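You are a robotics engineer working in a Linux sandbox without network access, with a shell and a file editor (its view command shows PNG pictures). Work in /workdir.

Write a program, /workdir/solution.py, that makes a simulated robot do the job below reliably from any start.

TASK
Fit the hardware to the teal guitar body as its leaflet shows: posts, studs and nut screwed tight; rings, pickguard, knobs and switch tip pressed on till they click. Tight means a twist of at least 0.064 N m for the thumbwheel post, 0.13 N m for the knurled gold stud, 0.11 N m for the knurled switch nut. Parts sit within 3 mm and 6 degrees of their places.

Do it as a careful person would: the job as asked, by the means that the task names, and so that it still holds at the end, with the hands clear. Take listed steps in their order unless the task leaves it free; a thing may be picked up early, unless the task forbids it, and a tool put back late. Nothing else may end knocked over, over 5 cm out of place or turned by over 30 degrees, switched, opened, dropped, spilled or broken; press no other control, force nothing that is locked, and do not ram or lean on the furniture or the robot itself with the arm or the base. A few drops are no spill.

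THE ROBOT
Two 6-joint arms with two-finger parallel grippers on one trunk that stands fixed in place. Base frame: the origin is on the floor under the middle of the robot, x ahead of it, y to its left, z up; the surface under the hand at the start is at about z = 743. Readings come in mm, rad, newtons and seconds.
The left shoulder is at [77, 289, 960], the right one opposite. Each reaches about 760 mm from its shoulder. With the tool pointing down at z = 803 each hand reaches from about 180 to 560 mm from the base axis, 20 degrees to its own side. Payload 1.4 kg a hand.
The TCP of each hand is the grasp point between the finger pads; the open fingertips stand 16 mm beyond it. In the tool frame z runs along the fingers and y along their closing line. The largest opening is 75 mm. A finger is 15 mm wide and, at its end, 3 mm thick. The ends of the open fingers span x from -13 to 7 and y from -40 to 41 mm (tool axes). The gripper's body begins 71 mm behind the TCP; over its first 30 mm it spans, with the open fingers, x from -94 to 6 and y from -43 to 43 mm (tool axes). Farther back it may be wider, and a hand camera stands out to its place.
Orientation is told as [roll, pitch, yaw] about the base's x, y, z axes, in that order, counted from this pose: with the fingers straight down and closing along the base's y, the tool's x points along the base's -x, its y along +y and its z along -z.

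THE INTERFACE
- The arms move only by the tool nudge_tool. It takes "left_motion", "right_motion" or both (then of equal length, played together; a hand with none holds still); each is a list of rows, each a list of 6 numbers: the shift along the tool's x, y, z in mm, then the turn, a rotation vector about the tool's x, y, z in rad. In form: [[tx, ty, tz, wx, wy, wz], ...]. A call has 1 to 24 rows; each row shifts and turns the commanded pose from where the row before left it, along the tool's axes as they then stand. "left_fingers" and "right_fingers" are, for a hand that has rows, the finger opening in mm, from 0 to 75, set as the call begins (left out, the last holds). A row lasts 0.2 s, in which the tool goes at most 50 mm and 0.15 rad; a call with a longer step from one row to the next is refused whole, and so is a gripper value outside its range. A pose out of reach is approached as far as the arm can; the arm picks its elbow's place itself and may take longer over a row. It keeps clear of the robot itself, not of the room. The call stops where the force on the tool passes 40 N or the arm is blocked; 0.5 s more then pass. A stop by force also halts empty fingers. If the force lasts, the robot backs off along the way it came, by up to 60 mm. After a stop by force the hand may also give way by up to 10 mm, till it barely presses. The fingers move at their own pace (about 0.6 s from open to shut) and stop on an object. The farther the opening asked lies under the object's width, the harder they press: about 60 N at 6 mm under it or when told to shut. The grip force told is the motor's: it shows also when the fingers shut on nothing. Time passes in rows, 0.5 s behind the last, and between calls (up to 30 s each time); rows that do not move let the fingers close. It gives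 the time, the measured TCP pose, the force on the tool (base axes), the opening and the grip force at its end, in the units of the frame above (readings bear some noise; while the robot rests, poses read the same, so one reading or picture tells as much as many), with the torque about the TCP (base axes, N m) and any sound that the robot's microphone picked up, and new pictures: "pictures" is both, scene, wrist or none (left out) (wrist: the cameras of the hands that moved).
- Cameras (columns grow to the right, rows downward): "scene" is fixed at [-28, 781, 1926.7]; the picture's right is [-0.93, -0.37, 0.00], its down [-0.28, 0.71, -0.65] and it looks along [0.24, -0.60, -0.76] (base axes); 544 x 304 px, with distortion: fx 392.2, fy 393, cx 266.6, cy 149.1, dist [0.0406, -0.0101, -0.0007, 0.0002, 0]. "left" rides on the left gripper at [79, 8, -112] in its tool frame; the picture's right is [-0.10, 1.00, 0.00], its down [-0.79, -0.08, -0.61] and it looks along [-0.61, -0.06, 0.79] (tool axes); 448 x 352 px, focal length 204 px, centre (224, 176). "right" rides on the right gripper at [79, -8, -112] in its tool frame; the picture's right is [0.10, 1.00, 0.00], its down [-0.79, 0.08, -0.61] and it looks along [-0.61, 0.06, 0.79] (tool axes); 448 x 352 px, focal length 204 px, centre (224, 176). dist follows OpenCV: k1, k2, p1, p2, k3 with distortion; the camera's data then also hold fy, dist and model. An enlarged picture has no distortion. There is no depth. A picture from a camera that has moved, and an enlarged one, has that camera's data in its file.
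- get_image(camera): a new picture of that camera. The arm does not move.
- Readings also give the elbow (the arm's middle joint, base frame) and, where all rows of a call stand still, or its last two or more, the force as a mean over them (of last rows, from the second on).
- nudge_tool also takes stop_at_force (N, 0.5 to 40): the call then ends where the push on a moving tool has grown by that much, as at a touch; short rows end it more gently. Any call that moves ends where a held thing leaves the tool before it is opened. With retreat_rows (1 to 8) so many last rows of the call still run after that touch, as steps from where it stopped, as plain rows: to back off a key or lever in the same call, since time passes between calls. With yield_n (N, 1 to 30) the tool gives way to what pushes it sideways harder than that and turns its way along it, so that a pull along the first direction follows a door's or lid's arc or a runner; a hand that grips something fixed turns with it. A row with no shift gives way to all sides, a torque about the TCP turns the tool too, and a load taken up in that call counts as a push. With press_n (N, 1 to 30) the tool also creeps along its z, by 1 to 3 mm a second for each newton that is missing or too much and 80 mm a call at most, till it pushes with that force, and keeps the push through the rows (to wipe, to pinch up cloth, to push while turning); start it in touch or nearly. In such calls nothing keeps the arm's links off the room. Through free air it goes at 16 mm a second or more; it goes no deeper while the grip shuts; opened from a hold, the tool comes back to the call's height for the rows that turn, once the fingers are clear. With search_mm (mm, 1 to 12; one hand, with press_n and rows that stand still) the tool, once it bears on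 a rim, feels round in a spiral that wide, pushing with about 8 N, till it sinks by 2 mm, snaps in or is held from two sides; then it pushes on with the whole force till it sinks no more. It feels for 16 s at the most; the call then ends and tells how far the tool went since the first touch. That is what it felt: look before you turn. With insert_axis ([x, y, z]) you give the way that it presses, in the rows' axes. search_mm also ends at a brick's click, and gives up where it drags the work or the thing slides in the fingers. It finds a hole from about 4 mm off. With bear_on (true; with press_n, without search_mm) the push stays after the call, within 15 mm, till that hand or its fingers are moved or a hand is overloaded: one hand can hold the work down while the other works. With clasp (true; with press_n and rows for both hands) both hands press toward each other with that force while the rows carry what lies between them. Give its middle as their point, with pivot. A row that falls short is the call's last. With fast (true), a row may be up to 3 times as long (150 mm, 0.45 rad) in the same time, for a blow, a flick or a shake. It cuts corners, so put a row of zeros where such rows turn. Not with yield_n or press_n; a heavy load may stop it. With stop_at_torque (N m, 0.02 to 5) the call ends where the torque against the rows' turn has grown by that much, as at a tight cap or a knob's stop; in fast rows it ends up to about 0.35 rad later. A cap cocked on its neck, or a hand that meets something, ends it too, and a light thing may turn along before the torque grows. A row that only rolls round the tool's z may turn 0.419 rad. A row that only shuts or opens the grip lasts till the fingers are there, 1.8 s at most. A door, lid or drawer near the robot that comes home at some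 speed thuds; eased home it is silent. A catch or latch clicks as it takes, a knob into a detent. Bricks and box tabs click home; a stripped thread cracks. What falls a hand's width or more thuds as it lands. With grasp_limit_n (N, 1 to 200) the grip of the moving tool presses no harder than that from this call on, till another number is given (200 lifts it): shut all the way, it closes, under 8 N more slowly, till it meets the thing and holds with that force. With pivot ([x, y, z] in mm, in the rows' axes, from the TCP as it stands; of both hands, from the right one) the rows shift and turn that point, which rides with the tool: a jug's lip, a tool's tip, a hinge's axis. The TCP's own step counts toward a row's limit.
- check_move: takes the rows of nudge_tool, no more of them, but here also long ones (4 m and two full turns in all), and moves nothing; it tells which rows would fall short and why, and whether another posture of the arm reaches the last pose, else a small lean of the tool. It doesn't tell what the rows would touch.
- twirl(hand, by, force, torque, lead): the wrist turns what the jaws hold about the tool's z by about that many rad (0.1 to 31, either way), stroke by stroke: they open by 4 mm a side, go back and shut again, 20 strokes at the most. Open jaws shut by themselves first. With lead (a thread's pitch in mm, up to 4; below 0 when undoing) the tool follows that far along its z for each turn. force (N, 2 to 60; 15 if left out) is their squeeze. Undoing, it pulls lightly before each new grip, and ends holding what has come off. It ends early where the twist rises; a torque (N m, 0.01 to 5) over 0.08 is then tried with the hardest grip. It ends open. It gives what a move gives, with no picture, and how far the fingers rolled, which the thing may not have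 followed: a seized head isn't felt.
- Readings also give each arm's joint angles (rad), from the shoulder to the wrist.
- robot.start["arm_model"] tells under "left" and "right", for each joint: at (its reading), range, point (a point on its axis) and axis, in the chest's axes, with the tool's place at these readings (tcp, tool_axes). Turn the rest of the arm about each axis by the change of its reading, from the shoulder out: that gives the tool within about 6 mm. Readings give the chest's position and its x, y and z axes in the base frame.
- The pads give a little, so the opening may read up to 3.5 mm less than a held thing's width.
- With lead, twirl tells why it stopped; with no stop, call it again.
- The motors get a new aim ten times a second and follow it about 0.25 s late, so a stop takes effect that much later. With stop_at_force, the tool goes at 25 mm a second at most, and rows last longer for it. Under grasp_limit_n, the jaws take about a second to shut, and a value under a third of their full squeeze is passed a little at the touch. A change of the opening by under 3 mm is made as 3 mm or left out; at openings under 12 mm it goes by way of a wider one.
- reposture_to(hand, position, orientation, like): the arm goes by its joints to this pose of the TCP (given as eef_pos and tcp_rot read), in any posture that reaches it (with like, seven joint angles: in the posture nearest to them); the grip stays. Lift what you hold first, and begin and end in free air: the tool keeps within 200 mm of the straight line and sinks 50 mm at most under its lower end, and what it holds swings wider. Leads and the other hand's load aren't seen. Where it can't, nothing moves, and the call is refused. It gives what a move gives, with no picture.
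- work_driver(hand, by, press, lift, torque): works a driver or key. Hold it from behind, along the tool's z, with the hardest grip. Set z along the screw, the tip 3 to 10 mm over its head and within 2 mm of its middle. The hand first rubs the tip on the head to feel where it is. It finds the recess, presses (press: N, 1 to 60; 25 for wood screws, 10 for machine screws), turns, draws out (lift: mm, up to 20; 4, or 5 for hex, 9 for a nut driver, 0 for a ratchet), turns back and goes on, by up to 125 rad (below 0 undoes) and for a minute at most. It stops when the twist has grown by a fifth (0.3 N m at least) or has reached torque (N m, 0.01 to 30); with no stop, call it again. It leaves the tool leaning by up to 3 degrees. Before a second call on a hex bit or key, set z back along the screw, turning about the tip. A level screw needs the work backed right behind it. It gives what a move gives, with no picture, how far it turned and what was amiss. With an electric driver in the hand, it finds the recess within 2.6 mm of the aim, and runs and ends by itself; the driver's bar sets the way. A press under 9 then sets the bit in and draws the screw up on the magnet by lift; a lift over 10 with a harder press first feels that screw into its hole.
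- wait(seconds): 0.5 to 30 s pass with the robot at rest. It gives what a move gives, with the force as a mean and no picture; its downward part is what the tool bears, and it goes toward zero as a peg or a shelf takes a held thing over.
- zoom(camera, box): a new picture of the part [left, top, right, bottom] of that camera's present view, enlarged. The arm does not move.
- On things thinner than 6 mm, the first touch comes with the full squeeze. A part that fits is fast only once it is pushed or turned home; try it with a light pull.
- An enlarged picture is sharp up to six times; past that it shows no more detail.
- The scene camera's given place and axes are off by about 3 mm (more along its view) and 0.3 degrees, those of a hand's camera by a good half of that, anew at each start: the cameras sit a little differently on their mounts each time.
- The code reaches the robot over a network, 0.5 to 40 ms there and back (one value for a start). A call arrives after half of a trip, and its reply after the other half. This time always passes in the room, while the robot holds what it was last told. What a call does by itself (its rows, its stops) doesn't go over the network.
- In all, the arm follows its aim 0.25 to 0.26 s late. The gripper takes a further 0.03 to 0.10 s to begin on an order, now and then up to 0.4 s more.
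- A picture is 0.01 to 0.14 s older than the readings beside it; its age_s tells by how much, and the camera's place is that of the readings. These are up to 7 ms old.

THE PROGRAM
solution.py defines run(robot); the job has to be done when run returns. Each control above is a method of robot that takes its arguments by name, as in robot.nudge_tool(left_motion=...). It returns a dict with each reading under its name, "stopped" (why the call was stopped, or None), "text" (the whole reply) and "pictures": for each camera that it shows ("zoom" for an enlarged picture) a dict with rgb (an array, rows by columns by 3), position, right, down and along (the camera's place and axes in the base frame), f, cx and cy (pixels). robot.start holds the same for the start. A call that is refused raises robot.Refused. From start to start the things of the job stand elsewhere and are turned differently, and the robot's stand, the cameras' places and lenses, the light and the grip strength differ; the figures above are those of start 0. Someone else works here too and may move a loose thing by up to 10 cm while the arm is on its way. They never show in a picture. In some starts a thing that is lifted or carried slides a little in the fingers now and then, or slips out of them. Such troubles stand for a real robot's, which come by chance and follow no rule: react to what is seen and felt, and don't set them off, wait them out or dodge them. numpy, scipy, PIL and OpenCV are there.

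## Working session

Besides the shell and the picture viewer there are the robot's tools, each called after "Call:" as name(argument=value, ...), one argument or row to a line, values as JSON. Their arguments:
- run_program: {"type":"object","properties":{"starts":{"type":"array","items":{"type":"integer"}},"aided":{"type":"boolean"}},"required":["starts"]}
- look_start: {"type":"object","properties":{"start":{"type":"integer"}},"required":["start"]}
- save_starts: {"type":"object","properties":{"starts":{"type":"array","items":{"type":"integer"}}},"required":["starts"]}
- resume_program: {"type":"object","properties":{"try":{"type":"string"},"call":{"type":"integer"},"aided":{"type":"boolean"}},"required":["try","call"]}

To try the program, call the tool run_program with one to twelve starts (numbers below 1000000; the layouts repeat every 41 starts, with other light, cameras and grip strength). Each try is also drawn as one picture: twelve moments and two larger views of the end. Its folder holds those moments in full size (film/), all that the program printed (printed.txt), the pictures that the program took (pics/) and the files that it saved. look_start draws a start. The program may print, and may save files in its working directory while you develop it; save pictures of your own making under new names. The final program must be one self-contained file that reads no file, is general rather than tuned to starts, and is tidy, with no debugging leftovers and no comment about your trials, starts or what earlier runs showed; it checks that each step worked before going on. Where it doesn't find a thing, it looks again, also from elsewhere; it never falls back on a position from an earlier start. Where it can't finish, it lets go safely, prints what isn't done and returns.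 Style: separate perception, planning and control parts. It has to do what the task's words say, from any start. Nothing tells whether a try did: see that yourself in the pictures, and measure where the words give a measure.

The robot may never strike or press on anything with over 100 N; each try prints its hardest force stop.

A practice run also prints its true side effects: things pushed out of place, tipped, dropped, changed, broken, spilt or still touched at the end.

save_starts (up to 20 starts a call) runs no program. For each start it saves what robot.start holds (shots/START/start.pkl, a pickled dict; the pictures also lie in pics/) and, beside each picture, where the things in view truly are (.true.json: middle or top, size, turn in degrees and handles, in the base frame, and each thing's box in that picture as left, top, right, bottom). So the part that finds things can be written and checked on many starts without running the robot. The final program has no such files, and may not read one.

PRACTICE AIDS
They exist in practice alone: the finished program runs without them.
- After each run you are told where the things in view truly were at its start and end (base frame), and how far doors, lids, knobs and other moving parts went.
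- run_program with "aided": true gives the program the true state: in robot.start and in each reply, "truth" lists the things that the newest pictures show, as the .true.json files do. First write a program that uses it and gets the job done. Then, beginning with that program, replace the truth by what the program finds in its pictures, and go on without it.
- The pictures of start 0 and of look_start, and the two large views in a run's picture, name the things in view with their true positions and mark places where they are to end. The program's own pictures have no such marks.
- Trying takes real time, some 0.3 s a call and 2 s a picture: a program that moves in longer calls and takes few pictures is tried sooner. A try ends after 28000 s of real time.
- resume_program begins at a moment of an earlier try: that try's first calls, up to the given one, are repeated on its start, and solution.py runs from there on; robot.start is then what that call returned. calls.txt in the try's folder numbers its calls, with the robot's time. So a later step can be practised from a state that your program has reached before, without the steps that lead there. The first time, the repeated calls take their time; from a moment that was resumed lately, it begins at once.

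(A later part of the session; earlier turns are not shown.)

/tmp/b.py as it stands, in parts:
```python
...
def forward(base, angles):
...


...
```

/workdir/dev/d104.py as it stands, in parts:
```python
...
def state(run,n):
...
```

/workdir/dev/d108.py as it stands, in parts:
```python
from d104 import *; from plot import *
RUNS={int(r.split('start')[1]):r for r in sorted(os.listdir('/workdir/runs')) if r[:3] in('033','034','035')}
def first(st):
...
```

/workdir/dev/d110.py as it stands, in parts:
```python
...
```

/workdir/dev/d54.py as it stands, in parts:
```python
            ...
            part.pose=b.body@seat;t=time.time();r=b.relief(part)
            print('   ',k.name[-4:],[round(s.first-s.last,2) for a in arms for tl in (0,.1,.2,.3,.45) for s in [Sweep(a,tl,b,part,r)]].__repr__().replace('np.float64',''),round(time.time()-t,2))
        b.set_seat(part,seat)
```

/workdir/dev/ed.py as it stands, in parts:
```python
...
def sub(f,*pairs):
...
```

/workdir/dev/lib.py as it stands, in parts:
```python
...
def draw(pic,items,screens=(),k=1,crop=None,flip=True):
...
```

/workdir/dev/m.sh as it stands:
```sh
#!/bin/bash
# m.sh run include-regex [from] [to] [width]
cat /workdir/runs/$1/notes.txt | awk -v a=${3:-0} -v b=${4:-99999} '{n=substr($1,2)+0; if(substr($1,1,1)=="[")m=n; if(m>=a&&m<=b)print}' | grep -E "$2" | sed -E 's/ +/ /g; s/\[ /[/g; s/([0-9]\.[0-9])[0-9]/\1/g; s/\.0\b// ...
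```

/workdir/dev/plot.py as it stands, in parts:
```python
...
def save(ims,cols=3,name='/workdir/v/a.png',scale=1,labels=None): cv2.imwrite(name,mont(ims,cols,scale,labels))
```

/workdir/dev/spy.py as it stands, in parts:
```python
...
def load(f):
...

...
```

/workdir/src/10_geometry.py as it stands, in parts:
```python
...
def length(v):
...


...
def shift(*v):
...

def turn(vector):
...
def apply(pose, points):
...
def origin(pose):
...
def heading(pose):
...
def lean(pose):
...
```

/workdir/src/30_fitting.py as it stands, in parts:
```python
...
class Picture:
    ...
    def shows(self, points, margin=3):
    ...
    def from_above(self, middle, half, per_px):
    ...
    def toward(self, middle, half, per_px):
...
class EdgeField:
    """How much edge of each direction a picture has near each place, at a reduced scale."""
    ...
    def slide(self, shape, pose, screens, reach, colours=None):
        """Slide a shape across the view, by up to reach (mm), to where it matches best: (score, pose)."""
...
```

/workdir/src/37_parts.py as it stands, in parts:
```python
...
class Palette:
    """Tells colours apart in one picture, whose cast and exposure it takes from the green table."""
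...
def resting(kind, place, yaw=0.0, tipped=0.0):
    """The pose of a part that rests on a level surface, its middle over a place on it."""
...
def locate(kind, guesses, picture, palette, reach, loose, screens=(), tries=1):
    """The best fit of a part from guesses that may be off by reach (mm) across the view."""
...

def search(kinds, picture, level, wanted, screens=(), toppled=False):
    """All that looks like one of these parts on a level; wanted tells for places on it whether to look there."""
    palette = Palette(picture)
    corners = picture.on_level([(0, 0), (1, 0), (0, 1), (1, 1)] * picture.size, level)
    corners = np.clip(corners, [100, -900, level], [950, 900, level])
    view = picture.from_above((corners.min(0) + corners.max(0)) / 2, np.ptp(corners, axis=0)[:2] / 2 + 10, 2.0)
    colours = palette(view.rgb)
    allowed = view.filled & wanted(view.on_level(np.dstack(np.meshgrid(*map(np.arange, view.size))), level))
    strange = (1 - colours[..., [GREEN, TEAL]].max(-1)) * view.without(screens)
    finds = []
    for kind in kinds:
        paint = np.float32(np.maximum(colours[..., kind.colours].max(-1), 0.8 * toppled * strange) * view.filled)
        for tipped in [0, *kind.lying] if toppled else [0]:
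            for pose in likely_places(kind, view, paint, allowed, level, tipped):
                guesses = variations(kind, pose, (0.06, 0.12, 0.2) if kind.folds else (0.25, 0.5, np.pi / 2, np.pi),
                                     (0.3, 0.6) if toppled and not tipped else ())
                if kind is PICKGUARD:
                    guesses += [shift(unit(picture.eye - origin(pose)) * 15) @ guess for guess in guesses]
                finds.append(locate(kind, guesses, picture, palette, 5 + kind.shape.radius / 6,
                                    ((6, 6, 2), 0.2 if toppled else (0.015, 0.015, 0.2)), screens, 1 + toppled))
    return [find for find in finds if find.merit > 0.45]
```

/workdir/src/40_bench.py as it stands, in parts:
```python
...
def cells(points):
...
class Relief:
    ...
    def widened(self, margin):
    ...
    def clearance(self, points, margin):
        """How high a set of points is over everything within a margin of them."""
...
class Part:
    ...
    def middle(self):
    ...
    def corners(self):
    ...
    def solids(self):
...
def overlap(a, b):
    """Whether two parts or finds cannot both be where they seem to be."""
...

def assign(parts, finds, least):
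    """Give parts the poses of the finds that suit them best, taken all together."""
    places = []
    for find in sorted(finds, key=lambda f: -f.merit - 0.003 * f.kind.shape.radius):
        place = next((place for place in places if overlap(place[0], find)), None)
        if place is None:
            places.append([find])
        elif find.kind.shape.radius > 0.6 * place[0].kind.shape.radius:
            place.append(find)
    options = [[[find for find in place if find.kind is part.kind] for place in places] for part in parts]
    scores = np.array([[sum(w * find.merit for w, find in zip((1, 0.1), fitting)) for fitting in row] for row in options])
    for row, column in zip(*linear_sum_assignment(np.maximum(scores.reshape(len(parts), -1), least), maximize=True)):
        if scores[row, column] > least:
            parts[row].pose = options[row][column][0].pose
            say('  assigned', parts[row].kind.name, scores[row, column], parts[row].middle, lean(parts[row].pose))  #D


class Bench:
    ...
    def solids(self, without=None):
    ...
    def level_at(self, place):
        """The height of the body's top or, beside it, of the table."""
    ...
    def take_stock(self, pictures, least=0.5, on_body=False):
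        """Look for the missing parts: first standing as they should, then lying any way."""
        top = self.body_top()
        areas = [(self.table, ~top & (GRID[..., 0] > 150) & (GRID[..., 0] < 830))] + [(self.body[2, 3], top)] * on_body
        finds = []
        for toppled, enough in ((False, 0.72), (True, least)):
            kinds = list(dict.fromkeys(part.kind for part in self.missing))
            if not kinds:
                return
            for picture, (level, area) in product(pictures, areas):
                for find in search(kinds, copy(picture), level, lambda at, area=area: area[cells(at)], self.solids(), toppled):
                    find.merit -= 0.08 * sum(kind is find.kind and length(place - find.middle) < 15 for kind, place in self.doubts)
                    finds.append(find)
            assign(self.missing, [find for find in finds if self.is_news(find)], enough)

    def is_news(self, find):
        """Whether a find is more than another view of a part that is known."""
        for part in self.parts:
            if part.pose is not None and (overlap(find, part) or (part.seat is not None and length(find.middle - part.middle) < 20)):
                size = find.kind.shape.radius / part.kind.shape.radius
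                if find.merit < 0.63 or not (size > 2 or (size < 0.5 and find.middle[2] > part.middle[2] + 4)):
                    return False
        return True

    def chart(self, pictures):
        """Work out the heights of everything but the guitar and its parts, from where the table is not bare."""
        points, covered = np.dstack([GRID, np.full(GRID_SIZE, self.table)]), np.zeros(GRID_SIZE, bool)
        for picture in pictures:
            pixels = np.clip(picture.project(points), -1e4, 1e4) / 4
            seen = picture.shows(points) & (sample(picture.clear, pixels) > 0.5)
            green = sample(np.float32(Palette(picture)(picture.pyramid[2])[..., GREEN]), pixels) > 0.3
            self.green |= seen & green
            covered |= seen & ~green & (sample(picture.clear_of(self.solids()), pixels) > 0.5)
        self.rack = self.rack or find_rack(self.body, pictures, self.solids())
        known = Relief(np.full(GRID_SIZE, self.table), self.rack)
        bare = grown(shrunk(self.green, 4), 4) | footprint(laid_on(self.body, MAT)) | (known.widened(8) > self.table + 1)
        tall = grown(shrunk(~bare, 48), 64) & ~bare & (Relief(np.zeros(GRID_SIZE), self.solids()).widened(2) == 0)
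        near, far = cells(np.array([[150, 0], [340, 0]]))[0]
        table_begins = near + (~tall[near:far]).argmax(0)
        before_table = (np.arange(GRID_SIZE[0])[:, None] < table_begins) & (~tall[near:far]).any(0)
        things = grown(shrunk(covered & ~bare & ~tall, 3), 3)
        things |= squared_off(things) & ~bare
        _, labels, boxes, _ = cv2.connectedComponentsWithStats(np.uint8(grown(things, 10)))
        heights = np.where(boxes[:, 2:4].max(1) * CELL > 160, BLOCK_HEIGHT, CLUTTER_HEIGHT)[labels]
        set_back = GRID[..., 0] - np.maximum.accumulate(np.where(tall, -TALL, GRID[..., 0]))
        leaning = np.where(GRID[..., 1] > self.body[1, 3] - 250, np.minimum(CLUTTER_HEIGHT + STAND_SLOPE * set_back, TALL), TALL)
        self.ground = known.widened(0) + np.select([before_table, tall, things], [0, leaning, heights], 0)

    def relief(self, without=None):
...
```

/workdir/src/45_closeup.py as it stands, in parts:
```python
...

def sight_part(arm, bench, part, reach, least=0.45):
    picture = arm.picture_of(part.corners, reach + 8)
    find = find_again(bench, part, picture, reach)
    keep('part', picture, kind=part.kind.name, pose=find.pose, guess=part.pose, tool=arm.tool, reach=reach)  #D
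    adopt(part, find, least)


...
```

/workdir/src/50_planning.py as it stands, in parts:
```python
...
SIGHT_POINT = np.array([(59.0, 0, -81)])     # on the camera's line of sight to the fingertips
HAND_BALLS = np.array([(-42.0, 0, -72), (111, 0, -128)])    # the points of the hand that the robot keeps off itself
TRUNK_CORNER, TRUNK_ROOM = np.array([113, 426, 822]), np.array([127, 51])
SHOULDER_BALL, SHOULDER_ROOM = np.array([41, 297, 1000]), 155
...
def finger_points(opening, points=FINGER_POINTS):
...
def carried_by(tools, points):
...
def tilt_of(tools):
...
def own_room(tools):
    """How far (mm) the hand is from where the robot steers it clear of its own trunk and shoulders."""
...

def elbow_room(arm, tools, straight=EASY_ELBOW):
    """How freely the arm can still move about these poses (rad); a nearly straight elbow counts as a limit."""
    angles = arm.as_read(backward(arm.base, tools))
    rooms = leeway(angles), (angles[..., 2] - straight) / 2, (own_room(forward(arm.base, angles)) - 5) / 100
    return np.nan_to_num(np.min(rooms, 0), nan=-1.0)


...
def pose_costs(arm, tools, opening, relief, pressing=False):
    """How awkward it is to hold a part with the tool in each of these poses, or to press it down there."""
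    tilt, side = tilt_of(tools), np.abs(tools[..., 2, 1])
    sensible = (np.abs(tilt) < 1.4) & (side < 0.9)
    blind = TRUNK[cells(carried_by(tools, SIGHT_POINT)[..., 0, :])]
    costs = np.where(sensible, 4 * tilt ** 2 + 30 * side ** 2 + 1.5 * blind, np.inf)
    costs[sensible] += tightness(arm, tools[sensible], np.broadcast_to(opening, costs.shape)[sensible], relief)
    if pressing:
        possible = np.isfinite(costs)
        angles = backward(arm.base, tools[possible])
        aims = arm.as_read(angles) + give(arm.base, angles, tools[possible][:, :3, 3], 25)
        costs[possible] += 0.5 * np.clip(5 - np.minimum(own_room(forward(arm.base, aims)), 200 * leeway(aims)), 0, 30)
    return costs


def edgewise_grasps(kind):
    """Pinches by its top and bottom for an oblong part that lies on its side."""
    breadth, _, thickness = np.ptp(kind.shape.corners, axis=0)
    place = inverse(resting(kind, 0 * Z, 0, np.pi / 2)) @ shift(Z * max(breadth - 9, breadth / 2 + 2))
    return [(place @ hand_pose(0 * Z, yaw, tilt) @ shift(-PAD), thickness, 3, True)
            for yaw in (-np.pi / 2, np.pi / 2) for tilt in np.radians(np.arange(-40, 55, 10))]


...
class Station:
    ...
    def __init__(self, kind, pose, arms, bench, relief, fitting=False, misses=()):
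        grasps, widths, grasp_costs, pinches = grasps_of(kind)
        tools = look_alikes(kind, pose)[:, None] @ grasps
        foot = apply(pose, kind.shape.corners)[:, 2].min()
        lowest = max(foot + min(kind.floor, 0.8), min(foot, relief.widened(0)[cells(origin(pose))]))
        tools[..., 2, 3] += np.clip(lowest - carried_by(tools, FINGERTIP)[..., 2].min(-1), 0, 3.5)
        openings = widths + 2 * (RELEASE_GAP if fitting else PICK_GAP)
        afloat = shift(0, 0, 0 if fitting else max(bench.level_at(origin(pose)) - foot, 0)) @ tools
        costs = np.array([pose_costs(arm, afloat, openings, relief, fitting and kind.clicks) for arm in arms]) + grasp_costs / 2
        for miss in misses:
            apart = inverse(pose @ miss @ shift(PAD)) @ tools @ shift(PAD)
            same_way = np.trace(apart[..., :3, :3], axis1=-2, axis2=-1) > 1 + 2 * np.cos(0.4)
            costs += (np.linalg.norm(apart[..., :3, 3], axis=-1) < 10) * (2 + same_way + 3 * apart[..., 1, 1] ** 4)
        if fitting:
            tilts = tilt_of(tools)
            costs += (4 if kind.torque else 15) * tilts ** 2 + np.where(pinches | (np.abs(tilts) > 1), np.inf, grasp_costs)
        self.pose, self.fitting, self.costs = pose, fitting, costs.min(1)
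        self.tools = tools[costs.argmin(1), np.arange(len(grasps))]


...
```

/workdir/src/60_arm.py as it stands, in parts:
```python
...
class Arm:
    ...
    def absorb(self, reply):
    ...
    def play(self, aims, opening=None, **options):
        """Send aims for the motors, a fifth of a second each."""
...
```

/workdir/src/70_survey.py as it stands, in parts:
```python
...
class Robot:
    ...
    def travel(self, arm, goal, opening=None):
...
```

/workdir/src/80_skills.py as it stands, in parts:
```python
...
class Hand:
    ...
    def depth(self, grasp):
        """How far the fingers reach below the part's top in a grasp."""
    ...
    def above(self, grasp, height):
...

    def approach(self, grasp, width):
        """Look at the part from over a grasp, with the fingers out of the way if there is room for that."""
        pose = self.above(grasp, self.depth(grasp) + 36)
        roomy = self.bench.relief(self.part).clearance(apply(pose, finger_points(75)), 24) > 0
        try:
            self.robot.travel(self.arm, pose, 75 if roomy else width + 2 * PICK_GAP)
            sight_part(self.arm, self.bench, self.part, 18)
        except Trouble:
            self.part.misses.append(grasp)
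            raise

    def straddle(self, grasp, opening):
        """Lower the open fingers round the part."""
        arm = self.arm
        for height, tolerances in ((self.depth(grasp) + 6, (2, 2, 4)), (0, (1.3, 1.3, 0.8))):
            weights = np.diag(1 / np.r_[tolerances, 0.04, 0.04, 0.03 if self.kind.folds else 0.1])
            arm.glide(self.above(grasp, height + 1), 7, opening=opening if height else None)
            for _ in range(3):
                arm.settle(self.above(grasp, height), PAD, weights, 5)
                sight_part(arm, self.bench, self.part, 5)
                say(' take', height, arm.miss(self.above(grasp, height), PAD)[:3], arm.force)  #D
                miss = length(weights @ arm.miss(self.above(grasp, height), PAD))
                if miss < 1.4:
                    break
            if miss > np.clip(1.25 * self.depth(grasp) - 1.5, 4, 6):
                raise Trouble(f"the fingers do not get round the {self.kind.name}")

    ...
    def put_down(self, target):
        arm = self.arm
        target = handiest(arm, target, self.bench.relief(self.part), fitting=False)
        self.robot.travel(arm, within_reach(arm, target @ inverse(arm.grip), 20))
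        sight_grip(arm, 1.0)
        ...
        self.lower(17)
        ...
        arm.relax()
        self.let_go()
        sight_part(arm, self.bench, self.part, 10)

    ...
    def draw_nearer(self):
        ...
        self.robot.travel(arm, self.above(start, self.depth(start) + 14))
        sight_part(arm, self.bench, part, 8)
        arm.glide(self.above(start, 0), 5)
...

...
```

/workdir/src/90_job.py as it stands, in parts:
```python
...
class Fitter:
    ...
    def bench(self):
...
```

View /workdir/v/a.png

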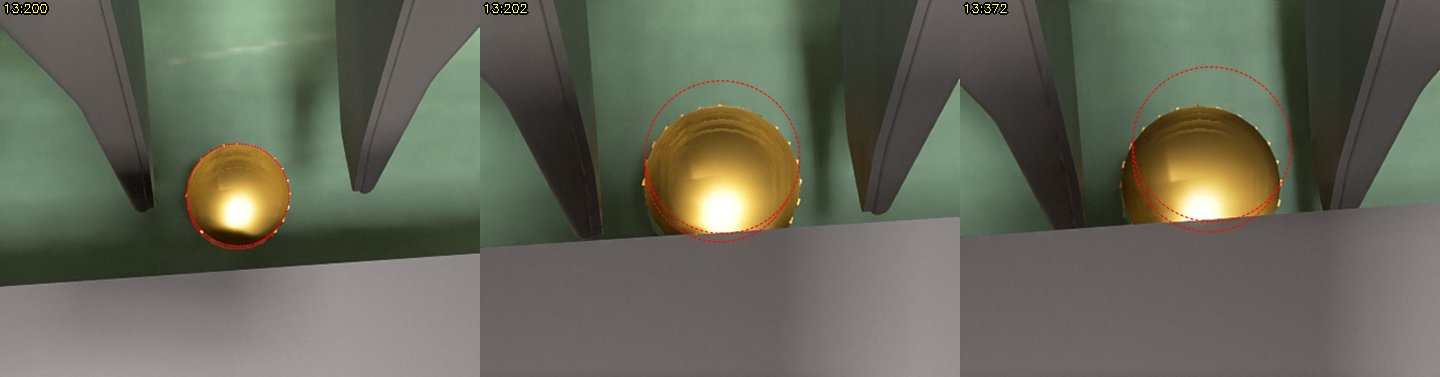

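```bash
cd /workdir/dev; cat d83.py | head -20; cat > d115.py <<'E'
from d104 import *
def at(run,n):
    F,P=state(run,n);C={c[0]:c for c in load(f'/workdir/runs/{run}/calls.pkl')}
    for a in F.robot.arms:
        r=[C[k][4] for k in sorted(C) if k<n and a.side+'_eef_pos' in C[k][4]][-1];a.absorb(r);a.aim=a.motors.copy()
    return F,C
if __name__=='__main__':
  for run in sys.argv[1:]:
    C=load(f'/workdir/runs/{run}/calls.pkl');N=[c for c in C if any('out of reach' in k for k in c[4])][:4]
    for c in N:
        n=c[0];F,_=at(run,n);a=F.robot.left if 'left_motion' in c[2] else F.robot.right
        T=forward(a.base,a.motors);L=[T]
        for r in c[2][a.side+'_motion']: L.append(L[-1]@shift(r[:3])@turn(np.array(r[3:])))
        L=np.array(L);o=own_room(L);print(run,n,a.side,[v for k,v in c[4].items() if 'out of reach' in k][0][:90]);print(o.round().astype(int).tolist());k=o.argmin()
        print(origin(L[0]).round(),origin(L[k]).round(),origin(L[-1]).round(),carried_by(L[k],HAND_BALLS).round().tolist())
E
python d115.py 037_start13 037_start28 037_start5 2>&1 | head -c 5000
```

```text
"""replay kept pictures through the present close-up code"""
from spy import *
import lib,re
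class FakeArm:
    def __init__(s,d): s.p=unpack(d['pic']);s.tool=d['tool'];s.empty=False
    def picture_of(s,*a): return s.p
def records(run):
    ns=sorted(int(re.findall(r'state_(\d+)',f)[0]) for f in glob.glob(f'/workdir/runs/{run}/state_*.pkl'));cur=None
    for d in load(f'/workdir/runs/{run}/pics.pkl'):
        k=max([n for n in ns if n<d['n']],default=None)
        if k is None: continue
        if k!=cur: F=restore(None,run,k);F.bench.remodel();cur=k
        if d['tag']=='body': yield d,F.bench;F.bench.move_body(d['pose'])
        else: yield d,F.bench
def part_for(b,d):
    ps=[p for p in b.parts if p.kind.name==d['kind'] and p.seat is None] or [p for p in b.parts if p.kind.name==d['kind']]
    p=min(ps,key=lambda p:999 if p.pose is None else length(origin(p.pose)-origin(d['guess'])));p.pose=d['guess'];return p
if __name__=='__main__':
  lib.say=lambda*a:0
  for run in sys.argv[2:]:
037_start13 219 left row 16 (row 16: the arm would meet the robot's body; short by 26.0 mm and 0.0 rad)
[207, 212, 207, 200, 191, 179, 165, 148, 129, 110, 92, 80, 71, 65, 59, 46, 31, 22, 22, 22, 22]
[377.  15. 901.] [187. 194. 821.] [187. 194. 821.] [[254.0, 180.0, 869.0], [145.0, 215.0, 984.0]]
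037_start13 235 left row 17 (row 17: the arm would meet the robot's body; short by 17.0 mm and 0.0 rad)
[206, 211, 210, 207, 202, 194, 184, 170, 154, 135, 115, 95, 80, 69, 62, 54, 44, 31, 20, 14, 14, 14, 14]
[376.  14. 900.] [187. 193. 822.] [187. 193. 822.] [[248.0, 233.0, 862.0], [159.0, 183.0, 989.0]]
037_start13 301 left row 12 (row 12: the arm would meet the robot's body; short by 28.0 mm and 0.0 rad)
[147, 145, 140, 128, 110, 89, 65, 53, 50, 50, 46, 33, 18, 10, 10, 10, 10]
[330.  31. 854.] [180. 199. 816.] [180. 199. 816.] [[246.0, 165.0, 856.0], [160.0, 222.0, 983.0]]
037_start13 317 left row 17 (row 17: the arm would meet the robot's body; short by 17.0 mm and 0.0 rad)
[205, 211, 209, 206, 201, 194, 183, 170, 153, 135, 115, 95, 80, 69, 61, 53, 43, 32, 22, 16, 16, 16, 16]
[375.  14. 899.] [187. 193. 824.] [187. 193. 824.] [[251.0, 234.0, 858.0], [171.0, 190.0, 992.0]]
037_start28 1250 left row 15 (row 15: the arm would meet the robot's body; short by 7.0 mm and 0.0 rad)
[67, 65, 61, 57, 54, 50, 47, 61, 71, 66, 60, 55, 44, 33, 23, 18, 18, 18, 18]
[229. 223. 852.] [200. 241. 813.] [200. 241. 813.] [[251.0, 280.0, 866.0], [145.0, 214.0, 971.0]]
037_start28 1264 left row 7 (row 7: the arm would meet the robot's body; short by 22.0 mm and 0.0 rad)
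[66, 51, 47, 62, 73, 60, 49, 35, 22, 15, 15, 15, 15]
[227. 223. 854.] [191. 240. 809.] [191. 240. 809.] [[248.0, 214.0, 865.0], [135.0, 276.0, 965.0]]
```

```bash
cd /workdir/dev; cat > d116.py <<'E'
from d115 import *
def rowsof(c,prev,side):
    a=Arm.__new__(Arm);a.side,a.sign=side,1 if side=='left' else -1;a.base=np.array([60,300*a.sign,959.9]);a.motors=None;a.sounds=[];a.slack=np.zeros(6)
    a.absorb(prev);L=[forward(a.base,a.motors)]
    for r in c[2][side+'_motion']: L.append(L[-1]@shift(r[:3])@turn(np.array(r[3:])))
    a.absorb(c[4]);return a,np.array(L),forward(a.base,a.motors)
for run in sys.argv[1:]:
    C=load(f'/workdir/runs/{run}/calls.pkl');prev=None;k=0
    for c in C:
        if c[1]=='nudge_tool' and prev:
            side='left' if 'left_motion' in c[2] else 'right';a,L,E=rowsof(c,prev,side)
            bad=[v for k_,v in c[4].items() if 'out of reach' in k_]
            if (bad or (E[0,3]<205 and E[2,3]>790 and len(L)>7)) and k<12:
                k+=1;T=L[int(bad[0].split()[1])] if bad else L[-1]
                print(run[4:],c[0],re.findall(r'short by (\S+)',bad[0]) if bad else 'ok',origin(T).round(),(origin(E)-origin(T)).round(),'tilt %.2f yaw %.2f'%(tilt_of(T),heading(T@DOWN)),'room',own_room(np.array([T,E])).round(),a.motors.round(2),carried_by(E,HAND_BALLS)[1].round())
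        if 'left_eef_pos' in c[4]: prev=c[4]
E
python d116.py 037_start13 037_start28 036_start13 2>&1 | sed -E 's/ +/ /g' | head -c 5000
```

```text
start13 198 ok [187. 198. 819.] [ 2. -4. 4.] tilt -0.47 yaw -0.01 room [23. 26.] [-0.39 0.39 2.24 0.93 -0.21 0.35] [146. 199. 987.]
start13 204 ok [189. 193. 838.] [-2. 1. -2.] tilt -0.43 yaw -0.02 room [30. 28.] [-0.4 0.32 2.25 0.96 -0.2 0.36] [140. 200. 999.]
start13 219 ['26.0'] [189. 193. 841.] [-2. -1. 31.] tilt -0.44 yaw -0.27 room [31. 44.] [-0.5 0.27 2.14 1.15 -0.15 0.21] [ 144. 211. 1035.]
start13 235 ['17.0'] [190. 193. 859.] [-1. 1. 18.] tilt -0.54 yaw 0.53 room [31. 41.] [-0.17 0.17 2.29 1.08 -0.35 0.63] [ 160. 182. 1044.]
start13 301 ['28.0'] [182. 197. 836.] [ 5. -3. 34.] tilt -0.54 yaw -0.54 room [18. 38.] [-0.59 0.37 2.07 1.21 -0.09 0.04] [ 162. 219. 1036.]
start13 317 ['17.0'] [191. 193. 860.] [-1. 2. 17.] tilt -0.62 yaw 0.53 room [32. 41.] [-0.14 0.24 2.26 1.12 -0.39 0.58] [ 172. 189. 1046.]
start13 333 ['33.0'] [187. 193. 842.] [ 0. -1. 34.] tilt -0.52 yaw -0.53 room [25. 41.] [-0.6 0.36 2.05 1.24 -0.09 0.05] [ 162. 216. 1042.]
start13 349 ['16.0'] [191. 194. 860.] [-2. 1. 19.] tilt -0.62 yaw 0.53 room [32. 41.] [-0.15 0.24 2.26 1.12 -0.39 0.58] [ 171. 189. 1047.]
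start13 365 ok [188. 194. 823.] [-2. 1. 0.] tilt -0.44 yaw -0.01 room [24. 22.] [-0.4 0.37 2.26 0.92 -0.2 0.36] [141. 199. 987.]
start13 374 ok [191. 192. 824.] [-2. 1. -3.] tilt -0.43 yaw -0.02 room [27. 25.] [-0.41 0.38 2.25 0.91 -0.2 0.35] [143. 199. 984.]
start13 389 ['32.0'] [186. 192. 841.] [ 2. 0. 35.] tilt -0.52 yaw -0.53 room [24. 42.] [-0.59 0.36 2.05 1.24 -0.09 0.05] [ 163. 216. 1042.]
start13 405 ['18.0'] [190. 194. 859.] [-1. 1. 20.] tilt -0.62 yaw 0.53 room [31. 41.] [-0.14 0.23 2.26 1.12 -0.39 0.58] [ 171. 189. 1047.]
start28 1227 ok [193. 238. 808.] [4. 2. 2.] tilt -0.35 yaw 0.05 room [22. 26.] [-0.2 0.29 2.38 0.79 -0.13 0.23] [135. 244. 967.]
start28 1239 ok [203. 236. 805.] [-5. 1. -3.] tilt -0.29 yaw 0.02 room [28. 23.] [-0.2 0.29 2.41 0.73 -0.16 0.21] [130. 248. 957.]
start28 1250 ['7.0'] [200. 241. 813.] [-1. -1. 7.] tilt -0.35 yaw 0.58 room [18. 19.] [ 0.01 0.18 2.47 0.76 -0.23 0.55] [144. 213. 978.]
start28 1253 ok [202. 241. 864.] [-3. -0. -3.] tilt -0.33 yaw 0.57 room [43. 38.] [ 0. 0.05 2.4 0.96 -0.23 0.55] [ 143. 213. 1018.]
start28 1264 ['22.0'] [195. 238. 850.] [-2. -3. 23.] tilt -0.31 yaw -0.48 room [35. 47.] [-0.42 0.11 2.26 1.08 -0.04 -0.05] [ 137. 273. 1029.]
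start28 1320 ok [191. 242. 809.] [ 7. -0. 3.] tilt -0.37 yaw 0.57 room [10. 17.] [ 0. 0.2 2.48 0.73 -0.22 0.54] [143. 215. 970.]
start13 197 ok [184. 197. 818.] [ 4. -3. 5.] tilt -0.39 yaw -0.01 room [18. 23.] [-0.41 0.3 2.31 0.87 -0.18 0.38] [132. 200. 983.]
```

```bash
cd /workdir/dev; cat ed.py; sed -i "s/in('033','034','035')}/in('033','034','035') or (r[:3]=='037' and int(r.split('start')[1])>=20)}/" d108.py; cat > d117.py <<'E'
from d108 import *
ims=[];lab=[]
for st in (17,22,23):
    F,P=first(st);b=F.bench;pg=next(p for p in b.parts if p.kind is PICKGUARD);pl=next(p for p in b.parts if p.kind is PLATE)
    C=load(f'/workdir/runs/{RUNS[st]}/calls.pkl');T=[t for c in C[:130] for t in (c[4].get('truth') or []) if 'plate' in t['name'] or 'guard' in t['name']]
    print(st,pg.middle,lean(pg.pose),b.table,None if pl.pose is None else pl.middle,{t['name']:(t['centre'],t.get('tilt')) for t in T})
    for p in P[4:7]:
        ims.append(cv2.resize(draw(p.toward(pg.middle,80,.33),[]),(480,480))[80:400]);lab.append(str(st))
save(ims,3,labels=lab)
E
python d117.py 2>&1 | head -c 2000
```

```text
import glob
def sub(f,*pairs):
    p=glob.glob(f'/workdir/src/{f}*')[0] if '/' not in f else f;s=open(p).read()
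    for a,b in zip(pairs[::2],pairs[1::2]):
        if isinstance(a,tuple):
            i=s.index(a[0]);j=s.index(a[1],i+1) if a[1] else len(s);s=s[:i]+b+s[j:]
        else:
            assert s.count(a)==1,(s.count(a),a);s=s.replace(a,b)
    open(p,'w').write(s)
17 [ 550.26 -457.1   756.46] 0.011051287718146043 740.0180765116355 [ 582.46 -450.07  748.04] {'round switch plate': ([566.0, -459.0, 752.0], 40), 'cream pickguard': ([536.0, -465.0, 755.0], 0)}
22 [ 543.6  -373.82  753.93] 0.013800712406100235 740.1236299992235 None {'round switch plate': ([542.0, -400.0, 758.0], 0), 'cream pickguard': ([543.0, -364.0, 755.0], 0)}
23 [ 527.96 -571.18  757.52] 0.008432340004111407 740.2649029517635 None {'round switch plate': ([526.0, -534.0, 758.0], 0), 'cream pickguard': ([536.0, -565.0, 755.0], 0)}
```

View /workdir/v/a.png

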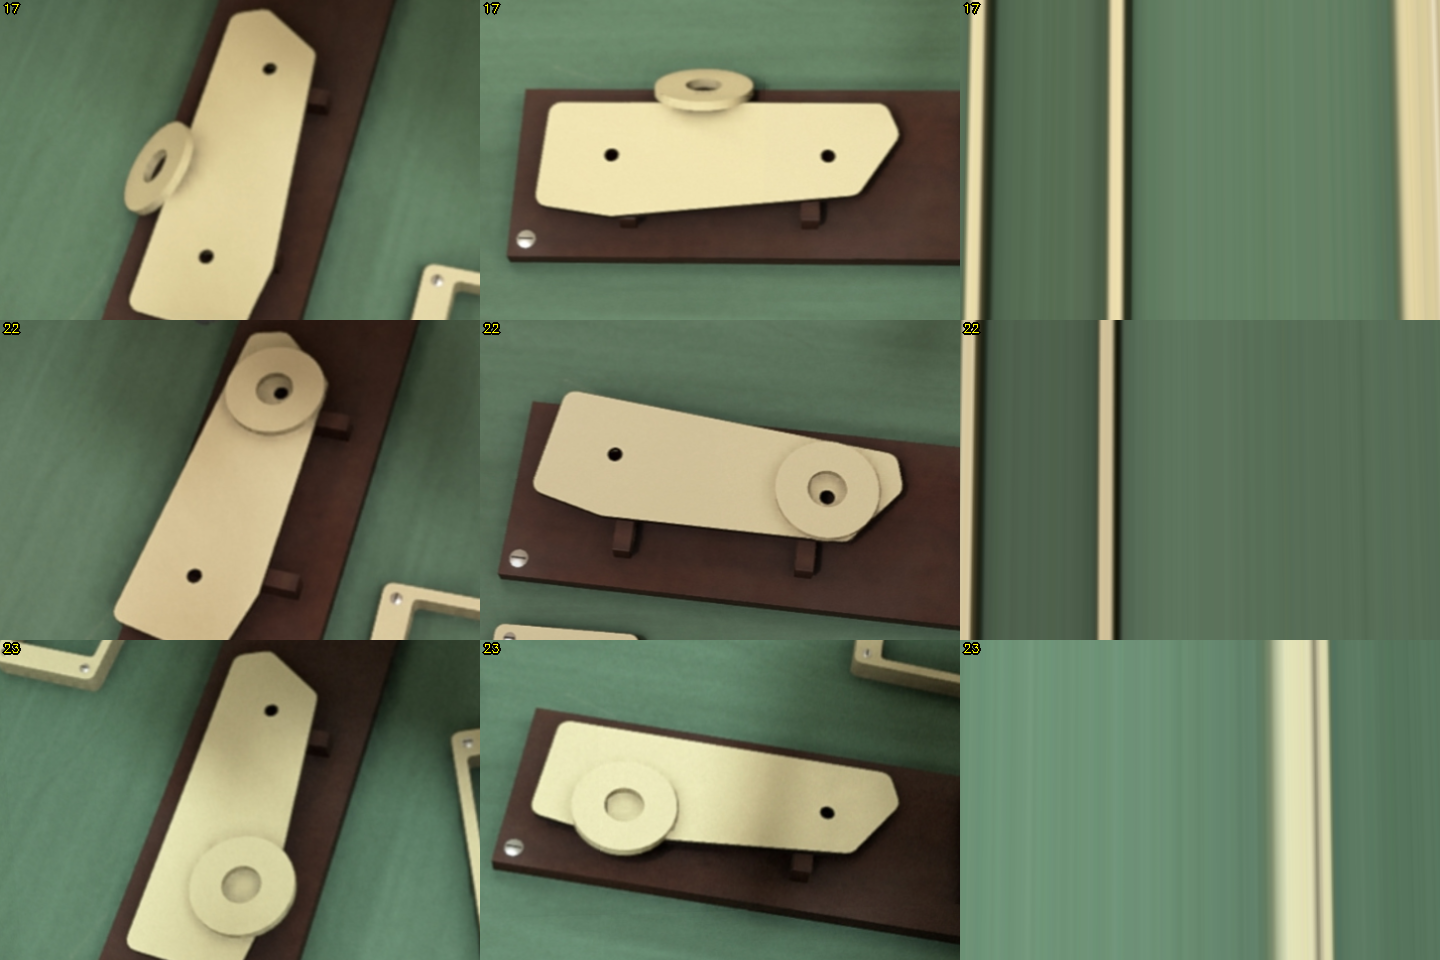

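```bash
cd /workdir; cp -r src src_bak_ctx10; cd dev; cat > e1.py <<'E'
from ed import *
sub('37',"def search(kinds,",'''def search_on(host, kind, picture):
    """The best fit of a part that stands on another one, from which only its edges may tell it."""
    guess = resting(kind, np.r_[host.middle[:2], host.corners[:, 2].max()])
    view = picture.from_above(origin(guess), host.kind.shape.radius + kind.shape.radius, 0.6)
    pose = EdgeField(view, 1).slide(kind.shape, guess, (), host.kind.shape.radius)[1]
    return locate(kind, [pose], picture, Palette(picture), 3, ((6, 6, 0.3), 0.015))


def search(kinds,''')
sub('40',("            for picture, (level, area) in product","    def chart"),'''            for picture, (level, area) in product(pictures, areas):
                finds += search(kinds, copy(picture), level, lambda at, area=area: area[cells(at)], self.solids(), toppled)
            for picture, host, kind in product(pictures, self.parts, kinds):
                if host.kind is PICKGUARD and host.pose is not None and kind.shape.radius < 25 and picture.shows(host.middle):
                    finds += [find for find in [search_on(host, kind, copy(picture))] if overlap(find, host)]
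            assign(self.missing, [find for find in finds if self.is_news(find)], self.doubts, enough)

    def is_news(self, find):
        """Whether a find is more than another view of a part that is known."""
        for part in self.parts:
            if part.pose is not None and (overlap(find, part) or (part.seat is not None and length(find.middle - part.middle) < 20)):
                size, foot = find.kind.shape.radius / part.kind.shape.radius, apply(find.pose, find.kind.shape.corners)[:, 2].min()
                if find.merit < 0.63 or not (size > 2 or (size < 0.5 and max(foot, find.middle[2] - 4) > part.middle[2])):
                    return False
        return True

''',
"def assign(parts, finds, least):\n    \"\"\"Give parts the poses of the finds that suit them best, taken all together.\"\"\"\n    places = []\n    for find in sorted(finds, key=lambda f: -f.merit",
'''def assign(parts, finds, doubts, least):
    """Give parts the poses of the finds that suit them best, taken all together."""
    def merit(find):
        return find.merit - 0.08 * sum(kind is find.kind and length(place - find.middle) < 15 for kind, place in doubts)

    places = []
    for find in sorted(finds, key=lambda f: -merit(f)''',
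"sum(w * find.merit for","sum(w * merit(find) for")
sub('50',"HAND_BALLS = np.array([(-42.0, 0, -72), (111, 0, -128)])    # the points of the hand that the robot keeps off itself",
"HAND_BALLS = np.array([(-42.0, 0, -72), (111, 0, -128), (0, -20, 14), (0, 20, 14)])    # which the robot keeps off itself",
"np.array([127, 51])","np.array([127, 51, 50, 50])",
"def elbow_room(",'''def blind(tools):
    """Whether the trunk's edge may hide the fingertips from the hand's camera."""
    return TRUNK[cells(carried_by(tools, SIGHT_POINT)[..., 0, :])]


def elbow_room(''',
"    blind = TRUNK[cells(carried_by(tools, SIGHT_POINT)[..., 0, :])]\n","",
"1.5 * blind,","1.5 * blind(tools),",
"        afloat = shift(0, 0, 0 if fitting else max(bench.level_at(origin(pose)) - foot, 0)) @ tools\n",
'''        bed = max(bench.level_at(origin(pose)), min(np.median(relief.widened(0)[cells(corners)]), foot + 4))
        afloat = shift(0, 0, 0 if fitting else max(bed - foot, 0)) @ tools
''',
"        foot = apply(pose, kind.shape.corners)[:, 2].min()\n        lowest","        corners = apply(pose, kind.shape.corners)\n        foot = corners[:, 2].min()\n        lowest",
"        for miss in misses:\n",'''        if kind is PLATE and bed > bench.level_at(origin(pose)) + 2:
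            costs += 6 * catches_bed(tools, widths, relief)
        for miss in misses:
''',
"def edgewise_grasps(",'''def catches_bed(tools, widths, relief):
    """Whether open fingers that sink till they touch would, as they shut, meet what a thin part lies on."""
    wide, narrow = (relief.clearance(carried_by(tools, finger_points(widths + gaps)), 0) for gaps in (2 * PICK_GAP + 8, -6))
    return wide > narrow + 1.5


def edgewise_grasps(''')
sub('80',('    def approach(','    def straddle'),'''    def sight(self, reach):
        """Look at the loose part; where the trunk may hide it, go by the last look if this one fails."""
        try:
            sight_part(self.arm, self.bench, self.part, reach, 0.6 if blind(self.arm.tool) else 0.45)
        except Lost:
            if not blind(self.arm.tool):
                raise

    def approach(self, grasp, width):
        """Look at the part from over a grasp, with the fingers out of the way if there is room for that."""
        arm, pose = self.arm, self.above(grasp, self.depth(grasp) + 36)
        roomy = self.bench.relief(self.part).clearance(apply(pose, finger_points(75)), 24) > 0
        if not roomy:
            arm.play([arm.aim], width + 2 * PICK_GAP)
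        try:
            self.robot.travel(arm, pose, 75 if roomy else None)
            self.sight(18)
        except Trouble:
            self.part.misses.append(grasp)
            raise

''',"                sight_part(arm, self.bench, self.part, 5)","                self.sight(5)",
"        sight_part(arm, self.bench, self.part, 10)","        self.sight(10)",
"        sight_part(arm, self.bench, part, 8)","        self.sight(8)")
sub('45',"reach, least=0.45):","reach, least):")
E
python e1.py; cat lib.py | head -30; cat > d118.py <<'E'
from d108 import *
for st in map(int,sys.argv[1:]):
    F,P=first(st);b=F.bench;pg=next(p for p in b.parts if p.kind is PICKGUARD);o=[]
    for k in (PLATE,TIP,NUT,POST,STUD,TONE_KNOB,VOLUME_KNOB):
        t=time.time();fs=[f for f in [search_on(pg,k,copy(p)) for p in P if p.shows(pg.middle)] if overlap(f,pg) and f.merit>.45]
        if fs: o.append((k.name[-5:],[round(f.merit,2) for f in fs]))
    print(st,round(time.time()-t,1),o,flush=True)
E
python d118.py 22 23 17 0 1 2 3 4 5 6 7 8 9 10 2>&1 | sed 's/np.float64//g' | head -c 2500
```

```text
import glob,sys,os
for _f in sorted(glob.glob(os.environ.get('SRC','/workdir/src')+'/*.py')):
    exec(compile(open(_f).read(),_f,'exec'),globals())
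import pickle,time,json
np.set_printoptions(precision=2,suppress=True,linewidth=200)
cv2.setNumThreads(1)
def topic(p):
    c=np.eye(4);c[:3,:3]=Rotation.from_matrix(np.stack([p['right'],p['down'],p['along']],1)).as_matrix();c[:3,3]=p['position']
    return Picture(p['rgb'],p['f'],(p['cx'],p['cy']),c)
def draw(pic,items,screens=(),k=1,crop=None,flip=True):
    im=cv2.resize(pic.rgb[...,::-1],None,fx=k,fy=k,interpolation=cv2.INTER_CUBIC)
    U=[]
    for n,(sh,pose) in enumerate(items):
        P,T,S,*_=sh.outline_from(pose,pic.eye,[*screens,*pic.hand],pic.shows)
        if not len(P): continue
        a=pic.project(P-T*S[:,None]*.25)*k-.5;b=pic.project(P+T*S[:,None]*.25)*k-.5;U.append(a)
        for u,v in zip(a,b): cv2.line(im,tuple(map(int,u*16)),tuple(map(int,v*16)),[(0,0,255),(255,0,255),(255,0,0)][n%3],1,cv2.LINE_AA,4)
    if crop and U:
        c=(U[0].min(0)+U[0].max(0))/2;im=cv2.getRectSubPix(im,crop,(float(int(c[0])),float(int(c[1]))))
    return np.ascontiguousarray(im[::-1,::-1] if flip else im)
SPY=None
def say(*a):
    a=[round(float(x),2) if isinstance(x,(float,np.floating)) else x for x in a]
    SPY.say(*a) if SPY else print(*a)
def pack(p): return (cv2.imencode('.jpg',p.rgb[...,::-1],[1,97,cv2.IMWRITE_JPEG_SAMPLING_FACTOR,0x111111])[1],p.f,p.centre,p.camera,[s.corners for s in p.hand])
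def unpack(t): return Picture(np.ascontiguousarray(cv2.imdecode(t[0],1)[...,::-1]),*t[1:4],[Solid(c) for c in t[4]])
def keep(tag,p,**kw):
    if SPY: pickle.dump(dict(tag=tag,n=SPY.n,pic=pack(p),**kw),SPY.pics);SPY.pics.flush()
KINDS={k.name:k for k,_ in STEPS}
def six(T): return np.r_[origin(T),np.degrees(rotvec(T))]
22 0.2 [('plate', [0.76, 0.73])]
23 0.2 [('plate', [0.72, 0.64])]
17 0.2 []
0 0.2 []
1 0.2 []
2 0.2 []
3 0.2 []
4 0.2 []
5 0.2 []
6 0.2 []
7 0.2 []
8 0.2 []
9 0.2 []
10 0.1 []
```

```bash
cd /workdir/dev; cat > e1.py <<'E'
from ed import *
sub('40',("                size, foot = find","        return True"),'''                size, foot = find.kind.shape.radius / part.kind.shape.radius, apply(find.pose, find.kind.shape.corners)[:, 2].min()
                stands_on = size < 0.5 and abs(foot - part.corners[:, 2].max()) < 1
                stands_out = size > 2 or (size < 0.5 and find.middle[2] > part.middle[2] + 4)
                if not (stands_on or (stands_out and find.merit > 0.63)):
                    return False
''')
E
python e1.py; python d110.py 22 23 17 3 | head -c 1000; ./m.sh 037_start25 'TROUBLE' | head -3;./m.sh 037_start27 'TROUBLE' | head -3; ./m.sh 037_start24 'TROUBLE' | head -3; ./m.sh 037_start28 'TROUBLE' | head -5
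```

```text
22 39 miss [] 1 diff [(99, 9, 'switch plate')] low [('gold stud', 0.82), ('switch plate', 0.83)]
23 39 miss [] 1 diff [(99, 9, 'switch plate')] low [('switch nut', 0.75), ('switch plate', 0.78)]
17 46 miss [] 0 diff [] low [('black knob', 0.81), ('switch plate', 0.83)]
3 70 miss ['thumbwheel post'] 0 diff [] low [('switch plate', 0.57), ('pickup ring', 0.71)]
[385 466s] TROUBLE the tailpiece is not where it was [('fit_part', 117), ('set_in', 92), ('fetch', 178), ('take', 89), ('seize', 79), ('straddle', 59)
[849 911s] TROUBLE the gold stud does not get tight [('fit_part', 121), ('tighten', 110), ('screw', 332)]
[1244 1342s] TROUBLE the right arm: stopped in row 7 (right hand): the held thing left the tool; the commanded pose is now the measured one [('fit_par
[382 456s] TROUBLE the fingers do not get round the tailpiece [('fit_part', 117), ('set_in', 92), ('fetch', 178), ('take', 89), ('seize', 79), ('strad
[692 813s] TROUBLE the gold stud does not get tight [('fit_part', 121), ('tighten', 110), ('screw', 332)]
[1075 1229s] TROUBLE the pickup ring is not where it was [('fit_part', 117), ('set_in', 92), ('fetch', 173), ('approach', 198), ('approach', 46), ('si
[1807 1993s] TROUBLE the switch tip does not go in [('fit_part', 117), ('set_in', 95), ('insert', 233), ('enter', 217)]
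[1237 1464s] TROUBLE the black knob is not where it was [('fit_part', 117), ('set_in', 92), ('fetch', 178), ('take', 89), ('seize', 79), ('straddle', 
[1251 1489s] TROUBLE the left arm: left hand out of reach, approached as far as the arm can [('fit_part', 117), ('set_in', 92), ('fetch', 173), ('appr
[1265 1511s] TROUBLE the left arm: left hand out of reach, approached as far as the arm can [('fit_part', 117), ('set_in', 92), ('fetch', 173), ('appr
[1816 2152s] TROUBLE the switch tip does not go in [('fit_part', 117), ('set_in', 95), ('insert', 233), ('enter', 217)]
```

```bash
cd /workdir/dev; (SRC=/workdir/src_bak_ctx10 python d110.py 3 | head -c 500) ; ./m.sh 037_start25 ' at |stroke|closed|sweep|stopped' 760 870 110 | tail -32; ./m.sh 037_start27 ' at |stroke|closed|sweep|stopped' 640 710 110 | tail -22
```

```text
3 67 miss ['thumbwheel post'] 0 diff [] low [('switch plate', 0.57), ('pickup ring', 0.71)]
[762 846s] at [-0.1 -0.2 0.9 -0.2 0.1 119.8] F [1.5 -3. 0.3] open 35.4
[769 850s] at [-0.2 0 0.7 -0 0.1 119.8] F [0.9 0. 0.1] open 35.4
[772 853s] closed 17.4 16.7 20.7 [-0.9 0.7 -0.2]
[773 855s] stroke 13.2 0.5 -0.5 35.2 [-0 0.1 0] [3.7 -2.6 0.5] 17.4
[776 857s] at [-0.4 0.2 0.3 -0 0.2 119.8] F [-2.9 2.3 0.4] open 35.4
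[782 862s] closed 17.2 16.7 20.7 [2 -1.1 -0.6 ]
[783 864s] stroke 14.3 0.5 -0.5 35.2 [0 0.2 0] [6.1 -3.4 -1.9] 17.2
[790 870s] closed 17.2 16.7 20.7 [0 0 -0.1]
[791 873s] stroke 15.4 0.5 -0.5 35.2 [-0 0.1 0] [2. -0.8 -1.3] 17.1
[799 878s] at [-0 -0.2 0.6 -0.2 0.3 119.8] F [-4.8 2.5 -1. ] open 35.1
[806 882s] at [-0.1 -0.1 0.1 -0 0.2 119.8] F [-0.1 -0.5 -0.9] open 35.1
[812 887s] closed 17.1 16.7 20.7 [0.4 -0.4 0]
[813 890s] stroke 16.5 0.5 -0.5 35.2 [0. 0 0.1] [2.1 -2.2 -1.6] 17.1
[821 895s] at [-0.2 -0.1 0. -0 0.2 119.8] F [3.5 -2.3 -1. ] open 35.1
[828 899s] at [-0.2 -0 -0 -0.1 0 119.8] F [0.2 -0.3 -0.2] open 35.1
[835 903s] at [-0.3 0.1 -0.1 -0.1 0.1 119.8] F [1.2 -0.6 -0.4] open 35.1
[842 907s] at [-0 -0.4 0.2 -0.2 0.2 119.8] F [-2.3 2.6 -0.4] open 35.1
[849 911s] at [-0.2 -0. -0 -0 0.1 119.8] F [-2. 1.8 -1. ] open 35.1
[865 937s] at [0 -0 -0.3 -0.1 0.3 119.8] F [4.6 -3. 0.6] open 75
[865 937s] sweep left 0 0.4 2 1.1
[869 948s] at [0 -0.4 0.2 -0 0.2 119.8] F [-2.1 2.7 -0.4] open 45
[642 773s] at [-0.4 0 2 -0.5 0 104.8] F [1.5 0.6 -0.4] open 35.1
[648 778s] closed 17.3 16.7 20.7 [1.8 0.6 0.2]
[649 780s] stroke 8.8 0.4 -0.5 35.2 [0 0 0] [0.6 -1.2 -0.8] 17.3
[652 784s] closed 17.3 16.7 20.7 [-3.1 -2.6 0.1]
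[653 786s] stroke 9.8 0.4 -0.5 35.2 [0 0 0] [1.3 0. 0.2] 17.3
[655 789s] closed 17.3 16.7 20.7 [-4.1 -3.2 0]
[656 791s] stroke 10.8 0.4 -0.5 35.2 [0.2 -0.1 0] [3. 0.8 0.4] 17.3
[664 797s] at [-0.2 0.2 1.3 -0.4 -0 104.8] F [-1.1 -0.6 0.7] open 35.4
[671 801s] at [-0.3 0.3 1.3 -0.4 -0 104.8] F [0 0 0. ] open 35.4
[678 805s] at [-0.3 0.4 1.1 -0.3 -0.1 104.8] F [-2.9 -2.4 0. ] open 35.4
[685 809s] at [-0.2 0.2 1.4 -0.4 0 104.8] F [0.6 0.7 -0.1] open 35.4
[692 813s] at [-0.3 0.3 1.3 -0.4 -0 104.8] F [1.1 1. -0.5] open 35.4
[704 827s] at [-0.3 0.5 0.5 -0.4 -0. 104.8 ] F [-2.8 -2.6 -0.2] open 75.1
[704 827s] sweep right 0 0.1 2 1
[708 836s] at [-0.3 0.4 1.1 -0.4 -0 104.8 ] F [-1.6 -1.7 0.5] open 45.1
```

```bash
cd /workdir/dev; ./m.sh 037_start24 ' at |plan|MISS' 1690 1760 120 | head -24;  ./m.sh 037_start28 ' at |plan|MISS' 1700 1760 120 | tail -14
```

```text
[1698 1883s] at [-0.9 -0.1 -1.4 -0.2 0.5 29.8] F [2.6 -0.4 0.8] open 16.3
[1701 1886s] at [-0.5 -0 -1.1 -0 0.5 29.8] F [-0.6 -0.4 -1.4] open 34.3
[1701 1886s] plan switch tip n 1 total 2 pick 0.3 put 1.6 right w 10.5 tilt -0.2 -0.2 side -0 0 lean 0 0 from [220.7 102
[1706 1895s] plan switch tip n 1 total 1.8 pick 0.7 put 1.1 right w 10.5 tilt -0.1 -0.1 side 0 0 lean 0 0 from [218.1 10
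[1720 1910s] at [4.4 -1.5 20.2 -0.3 -1.1 -0.1] F [0.2 0.2 -0.2] open 9.2
[1723 1912s] at [-0.3 -1 14.2 -0 -0 0.1] F [-0.1 -0.2 0.7] open 9.2
[1726 1913s] at [0.8 0.7 13.7 -0.5 -0.4 -2.5] F [0. -0.9 -1.6] open 9.2
[1730 1914s] at [0.6 1.2 14.9 -0.3 -0.3 -2. ] F [-2.7 2. -1.2] open 9.2
[1733 1916s] at [0.1 -0 9.1 -1.2 -0 -1.9] F [-2.1 1.6 1.8] open 9.2
[1733 1916s] MISSED
[1736 1921s] at [0.1 0 9.2 0.2 -0 -0.1] F [2. -1.3 1.1] open 9.2
[1736 1921s] MISSED
[1739 1926s] at [0.1 0 9.5 -0 -0.1 0] F [1.2 -1.6 0.5] open 9.2
[1739 1926s] MISSED
[1744 1930s] at [-0.3 0.4 15.6 0.2 0 -0] F [2. -0.7 0.2] open 9.2
[1747 1930s] at [0.5 0.6 15 -0.2 -0.2 -1.3] F [-0.6 1.7 0.6] open 9.2
[1750 1932s] at [0.1 -0 9.4 -0.6 -0.1 -1.3] F [-2.3 0.4 1.6] open 9.2
[1750 1932s] MISSED
[1753 1937s] at [0.1 0 9.5 0 -0 -0.1] F [0.5 -1.5 -0.7] open 9
[1753 1937s] MISSED
[1756 1942s] at [0.1 0 9.7 0.2 -0.2 -0] F [1.3 -1.6 0.4] open 9
[1756 1942s] MISSED
[1731 2064s] MISSED
[1734 2070s] at [0.6 -0.2 9.5 0.1 -0 0] F [-1.8 -1.1 0.4] open 9
[1734 2070s] MISSED
[1737 2075s] at [0.6 -0.2 9.4 0 0.3 0.4] F [-1.5 -1.9 1.5] open 9
[1737 2075s] MISSED
[1742 2078s] at [0.6 0.1 15.2 0.1 -0.3 -0] F [-0.2 0.1 -2.2] open 9
[1746 2081s] at [-0.1 -0.1 13.6 0.4 -0.4 1.3] F [-1.6 -1. 0.2] open 9
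[1749 2082s] at [0 0.7 10.2 0.8 -0.5 1.3] F [-1.1 -0.2 2.6] open 9
[1749 2082s] MISSED
[1752 2088s] at [0.5 -0.2 9.8 -0.2 0.2 0.1] F [-2.3 -0.8 0. ] open 9
[1752 2088s] MISSED
[1755 2093s] at [0.6 -0.2 9.5 -0 -0.1 0.2 ] F [0.2 -1.5 0.8] open 9
[1755 2093s] MISSED
[1760 2097s] at [0.4 -1.5 17.2 -0.1 -0.1 0.1] F [1.8 -0.1 -0.2] open 9
```

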